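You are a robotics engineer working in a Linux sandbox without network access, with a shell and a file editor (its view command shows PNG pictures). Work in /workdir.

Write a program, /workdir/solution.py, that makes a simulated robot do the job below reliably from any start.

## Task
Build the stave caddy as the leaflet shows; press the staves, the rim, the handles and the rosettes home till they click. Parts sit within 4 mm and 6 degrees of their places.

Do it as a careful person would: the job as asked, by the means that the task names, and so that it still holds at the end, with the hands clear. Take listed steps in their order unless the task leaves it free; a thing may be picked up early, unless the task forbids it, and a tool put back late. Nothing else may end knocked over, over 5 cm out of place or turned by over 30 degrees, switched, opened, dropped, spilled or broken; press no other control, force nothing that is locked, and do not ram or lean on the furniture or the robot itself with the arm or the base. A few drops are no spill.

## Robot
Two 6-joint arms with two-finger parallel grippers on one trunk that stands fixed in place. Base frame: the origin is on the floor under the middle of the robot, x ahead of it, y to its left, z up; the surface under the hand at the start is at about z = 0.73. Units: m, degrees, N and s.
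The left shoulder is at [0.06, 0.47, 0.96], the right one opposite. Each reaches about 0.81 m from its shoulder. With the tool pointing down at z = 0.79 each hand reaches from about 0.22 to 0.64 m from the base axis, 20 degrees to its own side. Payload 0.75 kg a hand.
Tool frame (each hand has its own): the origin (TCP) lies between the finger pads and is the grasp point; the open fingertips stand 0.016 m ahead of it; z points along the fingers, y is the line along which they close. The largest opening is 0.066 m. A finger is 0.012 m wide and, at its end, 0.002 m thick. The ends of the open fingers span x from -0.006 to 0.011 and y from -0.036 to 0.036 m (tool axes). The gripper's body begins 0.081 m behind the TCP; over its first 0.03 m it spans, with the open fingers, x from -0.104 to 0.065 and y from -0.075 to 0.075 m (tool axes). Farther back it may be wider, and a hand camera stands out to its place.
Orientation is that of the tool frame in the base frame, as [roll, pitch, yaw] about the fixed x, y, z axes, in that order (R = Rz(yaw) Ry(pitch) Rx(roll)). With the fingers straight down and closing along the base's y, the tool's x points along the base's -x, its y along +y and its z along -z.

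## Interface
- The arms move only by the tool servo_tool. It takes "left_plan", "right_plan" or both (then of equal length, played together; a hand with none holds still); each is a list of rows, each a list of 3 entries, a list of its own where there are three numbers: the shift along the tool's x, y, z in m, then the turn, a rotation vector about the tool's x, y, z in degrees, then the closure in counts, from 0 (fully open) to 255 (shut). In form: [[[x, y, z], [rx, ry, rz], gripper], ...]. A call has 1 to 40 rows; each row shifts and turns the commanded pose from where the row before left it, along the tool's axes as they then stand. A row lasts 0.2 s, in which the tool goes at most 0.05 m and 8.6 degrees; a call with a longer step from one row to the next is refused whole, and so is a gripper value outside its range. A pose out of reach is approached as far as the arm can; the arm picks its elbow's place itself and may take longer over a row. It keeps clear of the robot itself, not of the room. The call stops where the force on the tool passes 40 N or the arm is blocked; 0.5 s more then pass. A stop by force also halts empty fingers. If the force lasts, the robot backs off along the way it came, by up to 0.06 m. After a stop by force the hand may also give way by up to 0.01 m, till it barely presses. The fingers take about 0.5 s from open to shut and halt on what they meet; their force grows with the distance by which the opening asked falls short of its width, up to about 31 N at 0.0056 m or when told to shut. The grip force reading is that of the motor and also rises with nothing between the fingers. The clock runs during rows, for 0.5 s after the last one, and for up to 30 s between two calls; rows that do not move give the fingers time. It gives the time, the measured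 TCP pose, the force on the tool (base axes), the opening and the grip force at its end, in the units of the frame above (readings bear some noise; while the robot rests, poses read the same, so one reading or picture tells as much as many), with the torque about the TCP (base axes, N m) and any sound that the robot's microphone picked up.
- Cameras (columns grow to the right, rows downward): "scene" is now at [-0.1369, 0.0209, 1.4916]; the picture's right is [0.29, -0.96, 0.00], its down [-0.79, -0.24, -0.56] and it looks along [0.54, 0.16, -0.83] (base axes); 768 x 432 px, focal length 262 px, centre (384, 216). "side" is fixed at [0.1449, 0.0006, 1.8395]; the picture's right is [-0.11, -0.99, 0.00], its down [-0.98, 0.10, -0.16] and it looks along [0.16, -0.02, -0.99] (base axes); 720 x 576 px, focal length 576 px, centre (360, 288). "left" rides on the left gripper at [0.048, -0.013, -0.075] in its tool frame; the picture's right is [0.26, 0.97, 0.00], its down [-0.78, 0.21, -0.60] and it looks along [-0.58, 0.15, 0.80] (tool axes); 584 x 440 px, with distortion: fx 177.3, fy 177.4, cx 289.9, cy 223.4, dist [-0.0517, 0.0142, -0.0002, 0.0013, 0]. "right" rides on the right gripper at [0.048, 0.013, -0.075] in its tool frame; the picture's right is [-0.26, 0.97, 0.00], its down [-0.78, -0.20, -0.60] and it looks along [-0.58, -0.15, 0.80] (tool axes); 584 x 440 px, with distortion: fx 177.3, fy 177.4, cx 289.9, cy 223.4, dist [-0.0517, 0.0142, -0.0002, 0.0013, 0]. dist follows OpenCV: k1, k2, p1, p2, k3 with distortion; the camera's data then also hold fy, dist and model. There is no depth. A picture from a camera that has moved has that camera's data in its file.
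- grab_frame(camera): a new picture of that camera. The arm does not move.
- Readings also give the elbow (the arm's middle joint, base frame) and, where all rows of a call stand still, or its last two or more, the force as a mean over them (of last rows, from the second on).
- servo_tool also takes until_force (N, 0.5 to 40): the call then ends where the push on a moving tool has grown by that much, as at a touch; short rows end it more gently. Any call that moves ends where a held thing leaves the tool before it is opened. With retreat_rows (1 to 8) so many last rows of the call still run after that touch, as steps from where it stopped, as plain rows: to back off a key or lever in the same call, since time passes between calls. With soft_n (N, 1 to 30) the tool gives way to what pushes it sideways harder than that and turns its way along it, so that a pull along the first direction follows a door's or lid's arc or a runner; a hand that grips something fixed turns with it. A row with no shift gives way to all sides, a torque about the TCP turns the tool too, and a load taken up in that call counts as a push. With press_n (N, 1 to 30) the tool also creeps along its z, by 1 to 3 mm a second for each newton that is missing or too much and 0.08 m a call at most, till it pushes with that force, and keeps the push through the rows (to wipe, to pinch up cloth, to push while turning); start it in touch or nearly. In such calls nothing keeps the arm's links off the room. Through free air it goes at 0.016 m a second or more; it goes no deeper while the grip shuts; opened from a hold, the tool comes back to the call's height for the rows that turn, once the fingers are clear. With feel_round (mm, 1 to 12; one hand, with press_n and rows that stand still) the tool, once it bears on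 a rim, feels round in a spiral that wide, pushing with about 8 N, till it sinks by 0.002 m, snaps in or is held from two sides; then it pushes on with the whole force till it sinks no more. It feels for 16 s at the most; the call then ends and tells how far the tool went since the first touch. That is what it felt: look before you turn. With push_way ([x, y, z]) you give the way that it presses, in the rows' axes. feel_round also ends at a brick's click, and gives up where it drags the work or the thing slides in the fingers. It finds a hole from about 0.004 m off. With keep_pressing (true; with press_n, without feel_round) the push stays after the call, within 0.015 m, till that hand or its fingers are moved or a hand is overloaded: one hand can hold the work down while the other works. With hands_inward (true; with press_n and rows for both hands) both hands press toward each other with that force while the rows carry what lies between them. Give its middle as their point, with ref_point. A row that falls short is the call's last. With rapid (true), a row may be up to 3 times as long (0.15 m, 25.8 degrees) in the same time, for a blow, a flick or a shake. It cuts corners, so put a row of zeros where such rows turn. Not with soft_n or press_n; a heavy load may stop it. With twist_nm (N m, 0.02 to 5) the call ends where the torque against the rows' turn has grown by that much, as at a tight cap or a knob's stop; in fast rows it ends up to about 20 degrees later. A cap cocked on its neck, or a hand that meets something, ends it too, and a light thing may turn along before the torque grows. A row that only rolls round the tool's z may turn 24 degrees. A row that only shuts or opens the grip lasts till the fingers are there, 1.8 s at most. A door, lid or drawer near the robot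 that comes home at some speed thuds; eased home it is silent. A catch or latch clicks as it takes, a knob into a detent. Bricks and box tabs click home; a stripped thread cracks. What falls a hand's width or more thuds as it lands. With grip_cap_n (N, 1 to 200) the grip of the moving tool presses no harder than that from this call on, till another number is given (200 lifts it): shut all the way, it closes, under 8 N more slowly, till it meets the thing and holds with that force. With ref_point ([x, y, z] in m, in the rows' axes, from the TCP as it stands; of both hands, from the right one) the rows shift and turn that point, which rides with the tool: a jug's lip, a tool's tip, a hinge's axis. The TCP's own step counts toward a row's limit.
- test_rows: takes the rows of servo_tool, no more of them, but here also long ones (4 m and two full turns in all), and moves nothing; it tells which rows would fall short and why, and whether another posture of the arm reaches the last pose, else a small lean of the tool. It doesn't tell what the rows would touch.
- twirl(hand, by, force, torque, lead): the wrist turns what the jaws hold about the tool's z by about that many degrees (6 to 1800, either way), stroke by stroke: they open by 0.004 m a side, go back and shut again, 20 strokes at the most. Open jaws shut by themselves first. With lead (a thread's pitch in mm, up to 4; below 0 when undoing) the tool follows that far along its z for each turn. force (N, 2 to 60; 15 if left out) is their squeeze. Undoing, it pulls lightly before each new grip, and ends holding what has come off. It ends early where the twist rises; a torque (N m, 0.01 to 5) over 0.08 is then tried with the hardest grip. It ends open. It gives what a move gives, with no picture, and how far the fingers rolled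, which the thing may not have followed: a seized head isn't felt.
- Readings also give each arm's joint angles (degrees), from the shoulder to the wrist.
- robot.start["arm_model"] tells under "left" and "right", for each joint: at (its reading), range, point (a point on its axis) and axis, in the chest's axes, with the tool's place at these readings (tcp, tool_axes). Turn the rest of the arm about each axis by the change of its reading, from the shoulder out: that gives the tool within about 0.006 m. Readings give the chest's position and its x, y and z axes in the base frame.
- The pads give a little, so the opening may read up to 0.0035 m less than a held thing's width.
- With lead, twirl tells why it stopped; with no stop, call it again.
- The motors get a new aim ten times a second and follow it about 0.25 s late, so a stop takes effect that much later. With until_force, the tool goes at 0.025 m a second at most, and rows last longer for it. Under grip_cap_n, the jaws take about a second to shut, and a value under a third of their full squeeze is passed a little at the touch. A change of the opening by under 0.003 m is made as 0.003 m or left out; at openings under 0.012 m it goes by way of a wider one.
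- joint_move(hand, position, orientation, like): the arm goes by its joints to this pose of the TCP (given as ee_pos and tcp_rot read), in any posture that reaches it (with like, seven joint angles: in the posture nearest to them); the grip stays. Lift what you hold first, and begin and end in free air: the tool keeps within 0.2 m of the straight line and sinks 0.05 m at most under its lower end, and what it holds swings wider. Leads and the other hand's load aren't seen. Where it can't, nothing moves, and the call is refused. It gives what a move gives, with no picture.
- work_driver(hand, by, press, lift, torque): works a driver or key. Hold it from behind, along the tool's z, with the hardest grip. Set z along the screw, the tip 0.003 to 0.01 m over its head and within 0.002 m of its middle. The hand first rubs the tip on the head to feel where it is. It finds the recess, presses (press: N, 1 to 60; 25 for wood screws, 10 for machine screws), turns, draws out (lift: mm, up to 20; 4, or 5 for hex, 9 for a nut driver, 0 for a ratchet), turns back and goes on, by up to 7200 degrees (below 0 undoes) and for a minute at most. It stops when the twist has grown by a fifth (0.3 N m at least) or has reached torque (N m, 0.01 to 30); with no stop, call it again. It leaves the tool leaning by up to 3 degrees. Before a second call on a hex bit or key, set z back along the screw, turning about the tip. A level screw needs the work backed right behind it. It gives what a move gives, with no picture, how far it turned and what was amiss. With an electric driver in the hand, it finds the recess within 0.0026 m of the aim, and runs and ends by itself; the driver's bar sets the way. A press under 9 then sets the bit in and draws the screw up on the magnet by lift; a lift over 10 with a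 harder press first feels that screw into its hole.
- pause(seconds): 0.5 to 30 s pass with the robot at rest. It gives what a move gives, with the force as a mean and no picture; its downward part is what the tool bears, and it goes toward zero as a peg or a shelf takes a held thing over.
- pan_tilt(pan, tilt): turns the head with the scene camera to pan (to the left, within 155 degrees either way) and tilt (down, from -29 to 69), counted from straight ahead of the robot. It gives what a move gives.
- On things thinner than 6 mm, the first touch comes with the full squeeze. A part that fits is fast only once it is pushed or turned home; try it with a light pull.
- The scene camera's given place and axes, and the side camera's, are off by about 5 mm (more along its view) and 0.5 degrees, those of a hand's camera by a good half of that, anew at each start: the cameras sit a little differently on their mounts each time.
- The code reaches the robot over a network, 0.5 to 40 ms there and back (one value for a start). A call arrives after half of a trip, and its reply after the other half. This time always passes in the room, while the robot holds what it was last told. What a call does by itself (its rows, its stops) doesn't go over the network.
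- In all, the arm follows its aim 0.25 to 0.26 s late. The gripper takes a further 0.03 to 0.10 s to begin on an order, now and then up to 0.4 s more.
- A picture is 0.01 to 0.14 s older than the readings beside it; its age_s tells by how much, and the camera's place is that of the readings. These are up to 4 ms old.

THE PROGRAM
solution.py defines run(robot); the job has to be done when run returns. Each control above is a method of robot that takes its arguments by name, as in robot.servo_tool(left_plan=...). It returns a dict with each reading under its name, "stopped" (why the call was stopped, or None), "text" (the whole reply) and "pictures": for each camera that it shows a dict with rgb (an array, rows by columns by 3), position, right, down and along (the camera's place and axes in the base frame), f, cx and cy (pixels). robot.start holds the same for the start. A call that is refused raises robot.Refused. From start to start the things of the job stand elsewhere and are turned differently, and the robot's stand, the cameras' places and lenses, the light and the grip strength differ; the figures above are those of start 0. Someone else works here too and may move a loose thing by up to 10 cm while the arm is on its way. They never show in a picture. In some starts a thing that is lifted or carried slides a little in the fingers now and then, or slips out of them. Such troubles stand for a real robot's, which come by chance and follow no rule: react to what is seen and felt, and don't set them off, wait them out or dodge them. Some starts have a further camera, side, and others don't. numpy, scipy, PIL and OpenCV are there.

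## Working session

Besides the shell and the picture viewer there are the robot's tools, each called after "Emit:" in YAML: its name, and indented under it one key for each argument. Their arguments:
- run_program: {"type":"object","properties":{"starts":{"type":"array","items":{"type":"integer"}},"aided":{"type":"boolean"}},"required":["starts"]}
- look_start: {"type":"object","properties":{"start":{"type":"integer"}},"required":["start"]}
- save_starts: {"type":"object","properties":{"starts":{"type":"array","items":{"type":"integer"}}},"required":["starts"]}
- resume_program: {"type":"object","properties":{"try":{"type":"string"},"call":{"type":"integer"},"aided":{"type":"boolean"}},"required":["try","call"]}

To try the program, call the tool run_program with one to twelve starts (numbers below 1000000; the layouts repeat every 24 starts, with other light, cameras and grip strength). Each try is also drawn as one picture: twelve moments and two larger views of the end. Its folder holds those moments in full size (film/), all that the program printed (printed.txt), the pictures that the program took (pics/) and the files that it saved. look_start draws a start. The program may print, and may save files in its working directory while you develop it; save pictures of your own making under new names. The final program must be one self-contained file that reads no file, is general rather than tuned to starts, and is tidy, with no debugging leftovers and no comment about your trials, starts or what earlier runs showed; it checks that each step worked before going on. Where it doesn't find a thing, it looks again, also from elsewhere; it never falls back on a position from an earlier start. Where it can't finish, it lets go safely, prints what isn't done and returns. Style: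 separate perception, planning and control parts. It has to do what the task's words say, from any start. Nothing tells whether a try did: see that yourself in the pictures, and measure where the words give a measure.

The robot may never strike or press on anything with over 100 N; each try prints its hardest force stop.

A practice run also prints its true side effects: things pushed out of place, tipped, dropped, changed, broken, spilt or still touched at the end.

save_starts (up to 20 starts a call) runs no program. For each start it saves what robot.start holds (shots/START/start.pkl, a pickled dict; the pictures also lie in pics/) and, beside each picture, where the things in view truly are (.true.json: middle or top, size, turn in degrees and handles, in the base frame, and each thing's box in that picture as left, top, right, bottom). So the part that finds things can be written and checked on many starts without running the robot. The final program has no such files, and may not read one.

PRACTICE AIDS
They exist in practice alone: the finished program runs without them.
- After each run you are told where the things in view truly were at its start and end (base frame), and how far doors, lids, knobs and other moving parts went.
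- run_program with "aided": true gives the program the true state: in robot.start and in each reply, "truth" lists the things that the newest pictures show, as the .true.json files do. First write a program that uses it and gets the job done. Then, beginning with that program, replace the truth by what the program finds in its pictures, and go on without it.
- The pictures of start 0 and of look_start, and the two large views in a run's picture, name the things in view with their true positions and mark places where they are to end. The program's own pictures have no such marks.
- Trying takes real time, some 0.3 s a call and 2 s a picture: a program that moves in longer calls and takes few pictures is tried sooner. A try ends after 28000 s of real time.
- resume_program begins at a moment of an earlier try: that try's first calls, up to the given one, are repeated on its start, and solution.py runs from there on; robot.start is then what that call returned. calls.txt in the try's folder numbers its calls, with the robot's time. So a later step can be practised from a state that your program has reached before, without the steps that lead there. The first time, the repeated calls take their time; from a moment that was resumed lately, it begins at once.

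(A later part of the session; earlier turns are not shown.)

View /workdir/v/a.png

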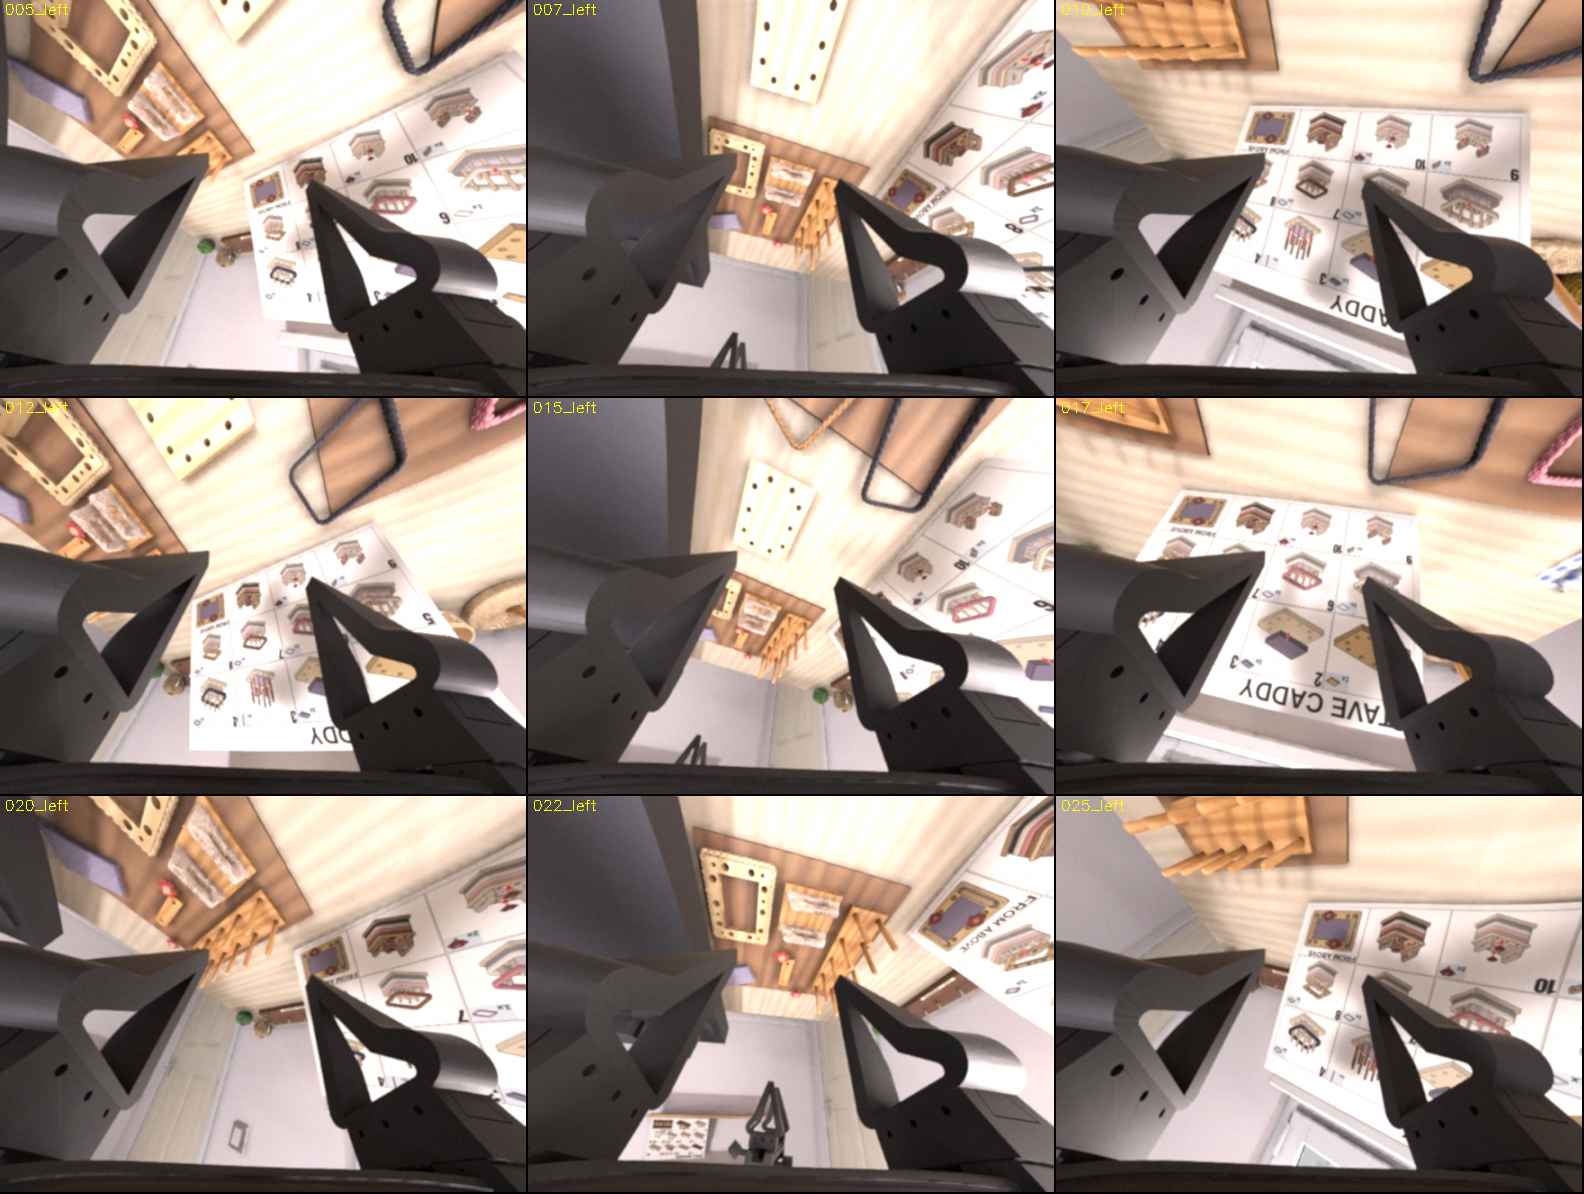

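```bash
cd /workdir/dev; ls; wc -l src/*; cat src/30_holes.py
```

```text
an2.py
an3.py
an4.py
an5.py
an6.py
an7.py
an8.py
an9.py
b1.pkl
b1.py
b2.pkl
b2.py
b3.py
b4.pkl
b4.py
b4.txt
b5.py
b6.py
b7.py
build.sh
c1.py
c2.py
c2_0.pkl
c2_1.pkl
c3.py
c4.py
c5.py
cal1.pkl
cal1.py
cal2.py
cal3.pkl
cal3.py
cal4.py
ch_006_start0.pkl
ch_006_start3.pkl
ckname.py
crop.py
devlog.py
e1.py
e10.py
e11.py
e12.py
e13.py
e14.py
e15.py
e16.py
e2.py
e20.py
e21.py
e22.py
e23.py
e24.py
e3.py
e30.py
e31.py
e4.py
e5.py
e6.py
e7.py
e8.py
e9.py
ed.py
final.py
fing.pkl
fing.py
fing2.py
geo.py
h1.py
h10.py
h11.py
h2.py
h3.py
h4.py
h5.py
h6.py
h7.py
h8.py
h9.py
hb.pkl
hb.py
k1.py
lib.py
m1.py
m2.py
m3.py
m4.py
m5.py
m6.py
m7.py
mont.py
mres.sh
multi.py
near.py
off.py
p1.py
p2.py
p3.py
pd.py
pd2.py
plot.py
py
q.py
q1.py
q10.py
q11.pkl
q11.py
q12.py
q13.py
q14.py
q15.py
q16.py
q17.py
q18.py
q19.py
q2.py
q20.py
q21.py
q22.py
q23.py
q24.py
q25.py
q26.py
q27.py
q28.py
q29.py
q3.py
q30.py
q31.py
q4.pkl
q4.py
q5.py
q6.py
q7.py
q8.py
q9.py
r1.py
r2.pkl
r2.py
r3.py
r39.py
r39b.py
r39c.py
r39d.py
r39e.py
r39f.py
r39g.py
r39h.py
r4.py
r5.py
res.sh
ro1.py
ro2.py
ro3.py
ro4.py
ro5.py
ro6.py
ro7.py
ro8.py
ro9.py
rp.py
rp2.py
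rp3.py
s1.pkl
s1.py
s2.py
s3.py
s4.py
src
src_046
src_060
src_064
src_073
src_074
src_078
src_079
t.py
t1.py
t2.py
t3.py
t4.py
t5.py
t6.py
t7.py
t8.py
t9.npy
t9.py
tb.py
tid.py
tidy_080.py
tr.py
views.py
vp.py
x10.py
x2.py
x3.py
x4.py
x5.py
x6.py
x7.py
x8.py
x9.py
x_base.py
   120 src/00_head.py
    64 src/05_kit.py
    80 src/10_robot.py
   201 src/20_view.py
   105 src/30_holes.py
    50 src/35_calib.py
   192 src/40_edges.py
    19 src/41_table.py
    83 src/42_staves.py
    50 src/43_pad.py
   166 src/44_bands.py
    51 src/46_rim.py
   161 src/47_handle.py
    36 src/48_caddy.py
    88 src/49_fallen.py
   238 src/50_control.py
   294 src/60_plan.py
   332 src/70_job.py
   559 src/80_steps.py
   211 src/82_top.py
    16 src/90_run.py
  3116 total

# ======================================================================================
# Perception: drilled plates and the arms' calibration
# ======================================================================================

def dark_spots(view):
    """Column, row and area of each dark, oval spot on a light ground."""
    if "spots" in view.cache:
        return view.cache["spots"]
    grey = view.rgb.mean(2)
    ground = cv2.morphologyEx(grey, cv2.MORPH_CLOSE, cv2.getStructuringElement(cv2.MORPH_ELLIPSE, (25, 25)))
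    ratio = view.cache["ratio"] = grey / np.maximum(ground, 1)
    _, labels, boxes, _ = cv2.connectedComponentsWithStats(((ratio < 0.65) & (ground > 60)).astype(np.uint8))
    spots = []
    for label, (x, y, w, h, area) in enumerate(boxes):
        if not 5 < area < 500 or min(x, y, grey.shape[1] - x - w, grey.shape[0] - y - h) < 3:
            continue
        window = np.s_[y - 2:y + h + 2, x - 2:x + w + 2]
        near = cv2.dilate((labels[window] == label).astype(np.uint8), np.ones((3, 3)))
        m = cv2.moments(np.clip((0.85 - ratio[window]) / 0.4, 0, 1) * near)
        oval = 4 * np.pi * np.sqrt(max(m["mu20"] * m["mu02"] - m["mu11"] ** 2, 1e-9)) / m["m00"]
        if m["m00"] > 0.75 * oval and view.free[window][near > 0].min() > 0:
            spots.append((x - 2 + m["m10"] / m["m00"], y - 2 + m["m01"] / m["m00"], m["m00"]))
    view.cache["spots"] = np.array(spots).reshape(-1, 3)
    return view.cache["spots"]


def spots_on_level(view, z):
    """The dark spots as pixels, as points at height z, and their diameters there."""
    spots = dark_spots(view)
    if len(spots) == 0:
        return np.zeros((0, 2)), np.zeros((0, 3)), np.zeros(0)
    points, across, down = (view.on_level(spots[:, :2] + d, z) for d in ((0, 0), (1, 0), (0, 1)))
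    sizes = np.sqrt(4 / np.pi * spots[:, 2] * np.abs(np.cross(across - points, down - points)[:, 2]))
    near = np.linalg.norm(points - view.eye, axis=1) < 0.6
    return spots[near, :2], points[near], sizes[near]


class Sighting:
    """Holes of a plate in one picture, and the plate's pose that follows from them."""

    def __init__(self, view, holes, pixels, plate):
        self.view, self.holes, self.pixels = view, holes, pixels
        self.plate = nudged(plate, gauss_newton(lambda d: self.errors(nudged(plate, d)).ravel(), np.zeros(6)))
        self.from_camera = inverse(view.camera) @ self.plate
        self.miss = np.sqrt(np.mean(self.errors(self.plate) ** 2))

    def errors(self, plate, camera=None):
        return self.view.project(apply(plate, self.holes), camera) - self.pixels


def pattern_guesses(points, pattern, slack):
    """Placements of a flat pattern on points, the best first: which of its holes lie on which point."""
    p, m = points[:, 0] + 1j * points[:, 1], pattern[:, 0] + 1j * pattern[:, 1]
    i, j = np.nonzero(~np.eye(len(p), dtype=bool))
    guesses = []
    for a, b in itertools.combinations(range(len(m)), 2):
        scale = (p[j] - p[i]) / (m[b] - m[a])
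        fits = np.abs(np.abs(scale) - 1) < slack
        if abs(m[b] - m[a]) < 0.07 or not fits.any():
            continue
        placed = p[i[fits], None] + scale[fits, None] * (m - m[a])
        distances = np.abs(placed[..., None] - p)
        scores = np.clip(1 - (distances.min(2) / 0.012) ** 2, 0, 1).sum(1)
        for k in np.argsort(-scores)[:3]:
            origin = placed[k, 0] - scale[fits][k] * m[0]
            guesses.append((scores[k], origin, np.degrees(np.angle(scale[fits][k])), distances[k]))
    guesses.sort(key=lambda g: -g[0])
    return [g[1:] for g in guesses if g[0] > 4.5]


def sight_plates(view, z, least=8):
    """The plates at about height z that show their stave holes, by kind: "base" and "rim"."""
    pixels, points, diameters = spots_on_level(view, z)
    fitting = (diameters > 6.5 * MM) & (diameters < 14 * MM)
    pixels, points = pixels[fitting], points[fitting]
    plates = {}
    if len(points) < least:
        return plates
    for origin, yaw, distances in pattern_guesses(points, STAVE_HOLES, 0.25)[:60]:
        plate, limit = flat_pose(origin.real, origin.imag, z, yaw), 0.009
        if any(np.linalg.norm((s.plate - plate)[:2, 3]) < 0.07 for s in plates.values()):
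            continue
        for _ in range(3):
            found = distances.min(1) < limit
            if found.sum() < 5:
                break
            sighting = Sighting(view, STAVE_HOLES[found], pixels[distances.argmin(1)[found]], plate)
            plate, limit = sighting.plate, 1.5
            distances = np.linalg.norm(view.project(apply(plate, STAVE_HOLES))[:, None] - pixels, axis=2)
        else:
            if found.sum() >= least and sighting.miss < 0.35 and tilt_of(plate) < 15:
                small_holes = apply(plate, RIM_HOLES[10:])
                dark = view.read(view.project(small_holes), view.cache["ratio"])[view.shows(small_holes)] < 0.75
                plates.setdefault("rim" if dark.sum() > 0.6 * len(dark) else "base", sighting)
    return plates


def levelled(plate, z):
    return flat_pose(plate[0, 3], plate[1, 3], z, yaw_of(plate))


def turned_like(plate, other):
    """A plate looks the same after half a turn: of its two poses, the one nearer to the other."""
    return plate if abs(wrap(yaw_of(plate) - yaw_of(other))) < 90 else plate @ flat_pose(0, 0, 0, 180)
```

```bash
cd /workdir/dev; cat src/70_job.py
```

```text
# ======================================================================================
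# The job: what is known of the table, and finding things on it
# ======================================================================================

# Distance, turn, lean and side lean of the views in which an arm learns its offsets.
LEARNING_VIEWS = [(0.22, 0, 0, 0), (0.21, -45, 10, 0), (0.21, 0, 10, -22), (0.21, 45, 10, 0), (0.21, 0, 10, 22),
                  (0.24, 0, 35, 0), (0.28, 20, 0, 0)]
ALL_ROUND = [(0, 0, 0), (-20, 8, -24), (20, 8, 24), (0, 30, 0)]
PLATE_HEIGHTS = {"base": BASE_TOP, "rim": TRAY + RIM_THICKNESS}
MIDDLE_SPOTS = [(x, y) for y in (0.0, 0.12, -0.12) for x in (0.44, 0.32, 0.55)]
LEFT_SPOTS = [(0.43, 0.28), (0.33, 0.22), (0.53, 0.2), (0.56, 0.38), (0.33, 0.4), (0.25, 0.28), (0.45, 0.48), (0.62, 0.28)]
RIGHT_SPOTS = [(0.33, -0.22), (0.25, -0.25), (0.43, -0.25), (0.33, -0.4), (0.45, -0.42), (0.23, -0.42), (0.33, -0.1),
               (0.55, -0.3), (0.55, -0.48), (0.33, -0.58)]


class Scout:
    """Looks for the parts with the hands' cameras and remembers where they are."""

    def __init__(self, robot):
        self.left, self.right = Arm(robot, "left"), Arm(robot, "right")
        self.records, self.outlines, self.table_views = [], {}, []
        self.places, self.rosettes, self.mistaken = {}, [], []
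        self.looks, self.layers, self.rimmed, self.handles = 0, 0, False, []
        self.floor, self.on_rim, self.caught, self.offered = SAFE_HEIGHT, [], None, False
        self.standing = np.zeros(len(STAVE_HOLES), bool)
        self.racked = np.ones(len(RACK_PLACES), bool)

    def home(self, arm):
        return pose((0.33, -0.36 * arm.chain.side, 1.0), hand_down(20 * arm.chain.side))

    def park(self, arm):
        if gap(arm.target, self.home(arm))[0] > 0.02:
            arm.travel(self.home(arm), 0.94)

    def look_at(self, arm, target, *how):
        """Pictures the target; None if the arm cannot get such a view."""
        floor = self.crossing(arm)
        tool = viewpoint(arm.chain, np.asarray(target, float), *how, floor=floor)
        if tool is None:
            return None
        arm.travel(tool, floor)
        return arm.past_load(arm.look())

    def crossing(self, arm):
        """The height at which a hand, with what it holds, clears all that is on the table."""
        return max(self.floor, self.floor - FINGERTIP - 5 * MM + arm.overhang())

    def sweep(self, arm, spots):
        """Overviews of these spots of the table, one after the other."""
        for (x, y), turn in zip(spots, itertools.cycle((0, -30, 25))):
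            view = self.look_at(arm, (x, y, TRAY), 0.3, turn)
            if view is not None:
                yield view, (x, y)

    def near(self, arm, place, spots):
        """Views of a place: two close ones, then overviews about it and of other spots."""
        for _ in range(2):
            self.looks += 1
            turn = (0, 30, -30)[self.looks % 3]
            view = self.look_at(arm, place - (0, 0.12 * arm.chain.side * arm.holds, 0), 0.22, turn)
            if view is not None:
                yield view, place[:2]
        around = [place[:2] + shift for shift in ((0, 0), (0.08, 0), (0, 0.1), (0, -0.1))]
        yield from self.sweep(arm, around + spots)

    def learn(self, arm, name, spots, views):
        """Finds a plate and pictures it from several sides, for the arm's calibration."""
        z, taken = PLATE_HEIGHTS[name], []
        for view, _ in self.sweep(arm, spots):
            taken.append(view)
            sighting = sight_plates(view, z).get(name)
            if sighting:
                break
        else:
            raise Trouble("the %s is not to be seen" % name)
        self.records.append((arm.chain, name, z, sighting))
        for how in views:
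            view = self.look_at(arm, sighting.plate[:3, 3], *how)
            if view is not None:
                taken.append(view)
                found = sight_plates(view, z).get(name)
                if found:
                    sighting = found
                    self.records.append((arm.chain, name, z, found))
        if arm.chain not in self.outlines:
            arm.gains = colour_gains([sighting for chain, _, _, sighting in self.records if chain is arm.chain])
            note("gains", arm.gains)
            arm.chain.mount_error, self.outlines[arm.chain] = sight_fingers(arm.chain, taken)
        plates = calibrate(self.records, self.outlines)
        for (_, kind, height, _), plate in zip(self.records, plates):
            self.places[kind] = levelled(plate, height)
        self.table_views += [(arm.chain, view) for view in taken]
        for chain, view in self.table_views:
            view.camera = chain.true_pose(view.joints) @ chain.mount()

    def get_ready(self):
        """Calibrates both arms on the base and the rim, and finds the stave rack."""
        for arm in (self.left, self.right):
            arm.jump(self.home(arm))
        self.learn(self.left, "base", MIDDLE_SPOTS, LEARNING_VIEWS)
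        self.park(self.left)
        self.learn(self.right, "base", [self.places["base"][:2, 3]] + MIDDLE_SPOTS, LEARNING_VIEWS)
        self.learn(self.right, "rim", RIGHT_SPOTS, LEARNING_VIEWS[:4])
        self.seek_rack()
        for _, view in self.table_views[-4:]:
            self.note_rosettes(view)

    def seek_rack(self):
        """Finds the stave rack, starting behind the rim."""
        for spot in [self.places["rim"][:2, 3] + (0.2, -0.07), (0.5, -0.3), (0.6, -0.3), (0.5, -0.4), (0.5, -0.2)]:
            views = [self.look_at(self.right, (*spot, 0.78), 0.24, turn, 15) for turn in (-25, 25)]
            views = [view for view in views if view is not None]
            if views:
                rack, scores = find_rack(views, spot)
                note("rack", rack[:2, 3], scores)
                if np.median(scores) > 0.15:
                    self.places["rack"] = rack
                    self.note_rosettes(views[0])
                    return
        raise Trouble("the staves are not to be seen")

    def note_rosettes(self, view, middle=None):
        """Notes the rosettes that a view shows about a point or the right tray, and returns them."""
        view = view.behind([apply(self.places["base"], CADDY_BODY)] * self.rimmed)
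        seen = find_rosettes(view, apply(self.places["rack"], TRAY_MIDDLE) if middle is None else middle, 0.26, TRAY)
        self.rosettes = seen + [old for old in self.rosettes if all(gap(old, new)[0] > 0.02 for new in seen)]
        return seen

    def layer_height(self, more=0):
        return BASE_TOP + (self.layers + more) * BAND_HEIGHT

    def rim_seat(self, above=0.0):
        return levelled(self.places["base"], STAVE_TOP + above)

    def caddy_guesses(self, view):
        """Poses at which the view may show the base, beginning with the known one."""
        known = self.places["base"]
        yield known
        if self.rimmed:
            yield from rim_guesses(view, known[:2, 3], 0.22, STAVE_TOP)
        yield from find_pads(view, known[:2, 3], 0.2, BASE_TOP)
        if self.layers:
            yield from band_guesses(view, known[:2, 3], 0.25, self.layer_height(-1))
        sighting = sight_plates(view, BASE_TOP, least=7).get("base")
        if sighting:
            yield sighting.plate

    def spot_caddy(self, view):
        """Notes the base's pose if the view shows it; returns whether it does."""
        known, fits = self.places["base"], []
        for guess in self.caddy_guesses(view):
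            guess = turned_like(levelled(guess, BASE_TOP), known)
            if self.rimmed:
                rim = levelled(guess, STAVE_TOP)
                hidden = view.behind([apply(rim, body) for body in self.on_rim])
                fits.append(fit_rim(hidden, rim, (5, 5, 1.5, 0.3, 0.3, 3)))
            else:
                fits.append(fit_caddy(view, guess, self.standing, self.layers)[:2])
            if fits[-1][1] > 0.72:
                break
        place, backing = max(fits, key=lambda fit: fit[1])
        note("caddy", (place - known)[:3, 3] / MM, wrap(yaw_of(place) - yaw_of(known)), [f[1] for f in fits])
        if backing > 0.53:
            self.places["base"] = levelled(place, BASE_TOP)
        return backing > 0.53

    def seek_caddy(self, arm):
        """Finds the base where it was, or else near by; returns the view that shows it."""
        middle = self.places["base"][:3, 3] + 0.06 * self.rimmed * UP
        for view, _ in self.near(arm, middle, MIDDLE_SPOTS):
            if self.spot_caddy(view):
                return view
        raise Trouble("the base is not to be seen")

    def seek_pad(self):
        """Finds the pad in two views that agree, and notes the rosettes that they show."""
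        arm = self.right
        start = self.places["pad"] if "pad" in self.places else self.places["rack"] @ flat_pose(-0.2, -0.09, 0, 0)
        for view, spot in self.near(arm, start[:3, 3], RIGHT_SPOTS + MIDDLE_SPOTS):
            for pad in find_pads(view, spot, 0.25, TRAY, ANY_LEVEL):
                second = self.look_at(arm, pad[:3, 3], 0.19, -25)
                for again in find_pads(second, pad[:2, 3], 0.1, pad[2, 3], ANY_LEVEL) if second else []:
                    if np.linalg.norm((again - pad)[:2, 3]) < 0.012:
                        self.places["pad"] = fit_pad([view, second], again, ANY_LEVEL)[0]
                        self.note_rosettes(view)
                        return self.places["pad"]
        raise Trouble("the pad is not to be seen")

    def past_staves(self, view):
        """The view without what the standing staves hide."""
        return view.behind([apply(self.places["base"], STAVE_CORE + hole - HOLE_DEPTH * UP) for hole in STAVE_HOLES[self.standing]])

    def past_upright(self, view):
        """The view without what the standing and the racked staves hide."""
        return self.past_staves(view).behind([apply(self.places["rack"], STAVE_CORE + foot) for foot in RACK_PLACES[self.racked]])

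    def all_round(self, arm, target, distance):
        """Views of a target from several sides, for finding a fallen stave."""
        arm.closure = 0
        views = (self.look_at(arm, target, distance, *how) for how in ALL_ROUND)
        return [self.past_upright(view) for view in views if view is not None]

    def seek_stave(self):
        """Finds a fallen stave, along the way from the rack to the base and then all about.

        What looks like one is looked at closely; if nothing is clear, the likeliest is taken.
        """
        base, rack, checked = self.places["base"][:2, 3], self.places["rack"][:2, 3], []
        spots = [self.places["stave"][:2, 3]] if "stave" in self.places else []
        between = (base + rack) / 2
        spots += [base, between, between - (0.15, 0), rack, base + (0, 0.12), base + (0.15, 0), rack - (0.2, 0.05), rack + (0.12, 0)]
        for spot in spots:
            views = self.all_round(self.right, (*spot, TRAY), 0.26)
            fits = [fit_lying_stave(views[k:] + views[:k], guess) for k in range(len(views))
                    for guess in lying_guesses(views[k], spot, 0.18)]
            for stave, likeness in sorted(fits, key=lambda fit: -fit[1]):
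                others = self.mistaken + [fit[0] for fit in checked]
                if likeness > 0.17 and all(np.linalg.norm((stave - other)[:2, 3]) > 0.015 for other in others):
                    close = self.all_round(self.right, stave[:3, 3], 0.17)
                    checked.append(fit_lying_stave(close + views * (len(close) < 3), stave, range(-8, 9, 4)))
                    note("lying?", stave[:3, 3] / MM, likeness, checked[-1][0][:3, 3] / MM, yaw_of(checked[-1][0]), tilt_of(checked[-1][0]), checked[-1][1], len(close))
                    if checked[-1][1] > 0.27:
                        return checked[-1][0]
        stave, likeness = max(checked, key=lambda fit: fit[1], default=(None, 0))
        if likeness < 0.2:
            self.mistaken, self.racked[self.slot] = [], True
            raise Trouble("the stave that has left the rack is not to be seen")
        return stave

    def sight_laid_pad(self, arm):
        """The pose of the pad on or near the base; None if it is not there."""
        arm.closure = 0
        view, base = self.past_staves(self.seek_caddy(arm)), self.places["base"]
        fits = [fit_pad([view], guess, (5, 5, 5)) for guess in [base] + pad_guesses(view, base[:2, 3], 0.15, BASE_TOP)]
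        pad, backing = max(fits, key=lambda fit: fit[1])
        note("pad on base", apply(inverse(base), pad[:3, 3]) / MM, wrap(yaw_of(pad) - yaw_of(base), 180), [f[1] for f in fits])
        return turned_like(pad, base) if backing > 0.45 else None

    def seek_band(self, colour):
        """Finds a band in two views that agree, and notes the other bands that they show."""
        arm = self.left
        start = self.places[colour][:3, 3] if colour in self.places else np.array([*LEFT_SPOTS[0], TRAY])
        for view, spot in self.near(arm, start, LEFT_SPOTS + MIDDLE_SPOTS):
            band = self.note_bands(view, spot).get(colour)
            second = None if band is None else self.look_at(arm, band[:3, 3], 0.22, -25)
            again = second and self.note_bands(second, band[:2, 3]).get(colour)
            if again is not None and gap(turned_like(again, band), band)[0] < 0.012:
                self.places[colour] = fit_band([view, second], again)[0]
                return self.places[colour]
        raise Trouble("the %s band is not to be seen" % colour)

    def note_bands(self, view, middle):
        """Notes the loose bands that a view shows, and returns them by colour."""
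        found = {colour: place for colour, place in find_bands(view, middle, 0.28, TRAY).items()
                 if gap(place, self.places["base"])[0] > 0.08}
        self.places.update(found)
        return found

    def seek_rim(self):
        for view, _ in self.near(self.right, self.places["rim"][:3, 3], RIGHT_SPOTS + MIDDLE_SPOTS):
            sighting = sight_plates(view, PLATE_HEIGHTS["rim"]).get("rim")
            if sighting:
                self.places["rim"] = levelled(sighting.plate, sighting.plate[2, 3])
                return self.places["rim"]
        raise Trouble("the rim is not to be seen")

    def seek_handle(self):
        """Finds a handle in its rack."""
        slots = [self.places["rack"] @ slot for slot in HANDLE_SLOTS]
        for view, _ in self.near(self.right, (self.places["rack"] @ HANDLE_RACK)[:3, 3], []):
            self.note_rosettes(view)
            for slot in slots:
                note("handle?", handle_shows(view, slot))
                if handle_shows(view, slot) > 0.5:
                    return slot
        raise Trouble("no handle is to be seen")

    def seek_rosette(self):
        """Finds a loose rosette in two views that agree."""
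        arm = self.right
        start = self.rosettes[0][:3, 3] if self.rosettes else apply(self.places["rack"], TRAY_MIDDLE)
        for view, spot in self.near(arm, start, RIGHT_SPOTS + MIDDLE_SPOTS):
            for rosette in self.note_rosettes(view, spot):
                second = self.look_at(arm, rosette[:3, 3], 0.2, -30, 15)
                for again in find_rosettes(second, rosette[:2, 3], 0.04, TRAY) if second else []:
                    place, likeness = max((fit_rosette([view, second], shifted(again, lower * UP), 6) for lower in (0, TABLE - TRAY)),
                                          key=lambda fit: fit[1])
                    note("rosette", place[:3, 3] / MM, tilt_of(place), yaw_of(place), likeness)
                    if likeness > 0.36 and place[2, 3] < TRAY + 0.025:
                        self.rosettes = [other for other in self.rosettes if gap(other, place)[0] > 0.025]
                        return place
        raise Trouble("no rosette is to be seen")

    def band_blocks(self):
        """The bands that wait for their turn."""
        return [Block(self.places[colour], np.add(BAND_HALF, BAND_WALL / 2), TRAY + BAND_HEIGHT, BAND_CORNER, BAND_WALL)
                for colour in BANDS[self.layers + 1:] if colour in self.places]

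    def tray_blocks(self, without=None):
        """What stands on the right tray, but for the stave in one slot."""
        rack = self.places["rack"]
        blocks = [Block(rack, (0.035, 0.112), TRAY + RACK_HEIGHT), Block(rack @ ROSETTE_RACK, (0.012, 0.045), TRAY + 0.014),
                  Block(rack @ HANDLE_RACK, HANDLE_RACK_HALF, TRAY + 0.013)]
        blocks += [Block(rack @ slot, (0.046, 0.007), TRAY + 0.055) for slot in HANDLE_SLOTS if len(self.handles) < 2]
        blocks += [post(apply(rack, RACK_PLACES[slot]), STAVE_RADIUS, TRAY + STAVE_LENGTH)
                   for slot in np.flatnonzero(self.racked) if slot != without]
        return blocks + [post(rosette[:3, 3], ROSETTE_RADIUS, rosette[2, 3] + HEART_TOP) for rosette in self.rosettes]

    def low_blocks(self):
        """All that is known to stand about while the staves are set."""
        base, rim = self.places["base"], self.places["rim"]
        return self.tray_blocks() + self.stave_blocks() + [Block(rim, BASE_HALF, rim[2, 3]), Block(base, BASE_HALF, BASE_TOP),
                                                           Block(base, PAD_HALF, BASE_TOP + PAD_THICKNESS)]

    def rack_berth(self):
        """The room that a hand which leans far has to leave the racked staves."""
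        return [post(foot, 0.016, TRAY + STAVE_LENGTH + 0.005) for foot in apply(self.places["rack"], RACK_PLACES[self.racked])]

    def spare_spots(self):
        """Spots of the right tray that are free once the pad and the rim have left it."""
        return apply(self.places["rack"], [(-0.21, y, 0) for y in (-0.08, -0.02, 0.04)])

    def caddy_blocks(self):
        """The caddy with its rim, and its handles."""
        rim = self.rim_seat()
        return [Block(rim, (0.072, 0.056), STAVE_TOP - 0.008)] + [Block(rim @ seat, (0.04, 0.005), STAVE_TOP + HANDLE_TOP)
                                                                  for seat in self.handles]

    def stave_blocks(self):
        return [post(hole, STAVE_RADIUS, STAVE_TOP) for hole in apply(self.places["base"], STAVE_HOLES[self.standing])]
```

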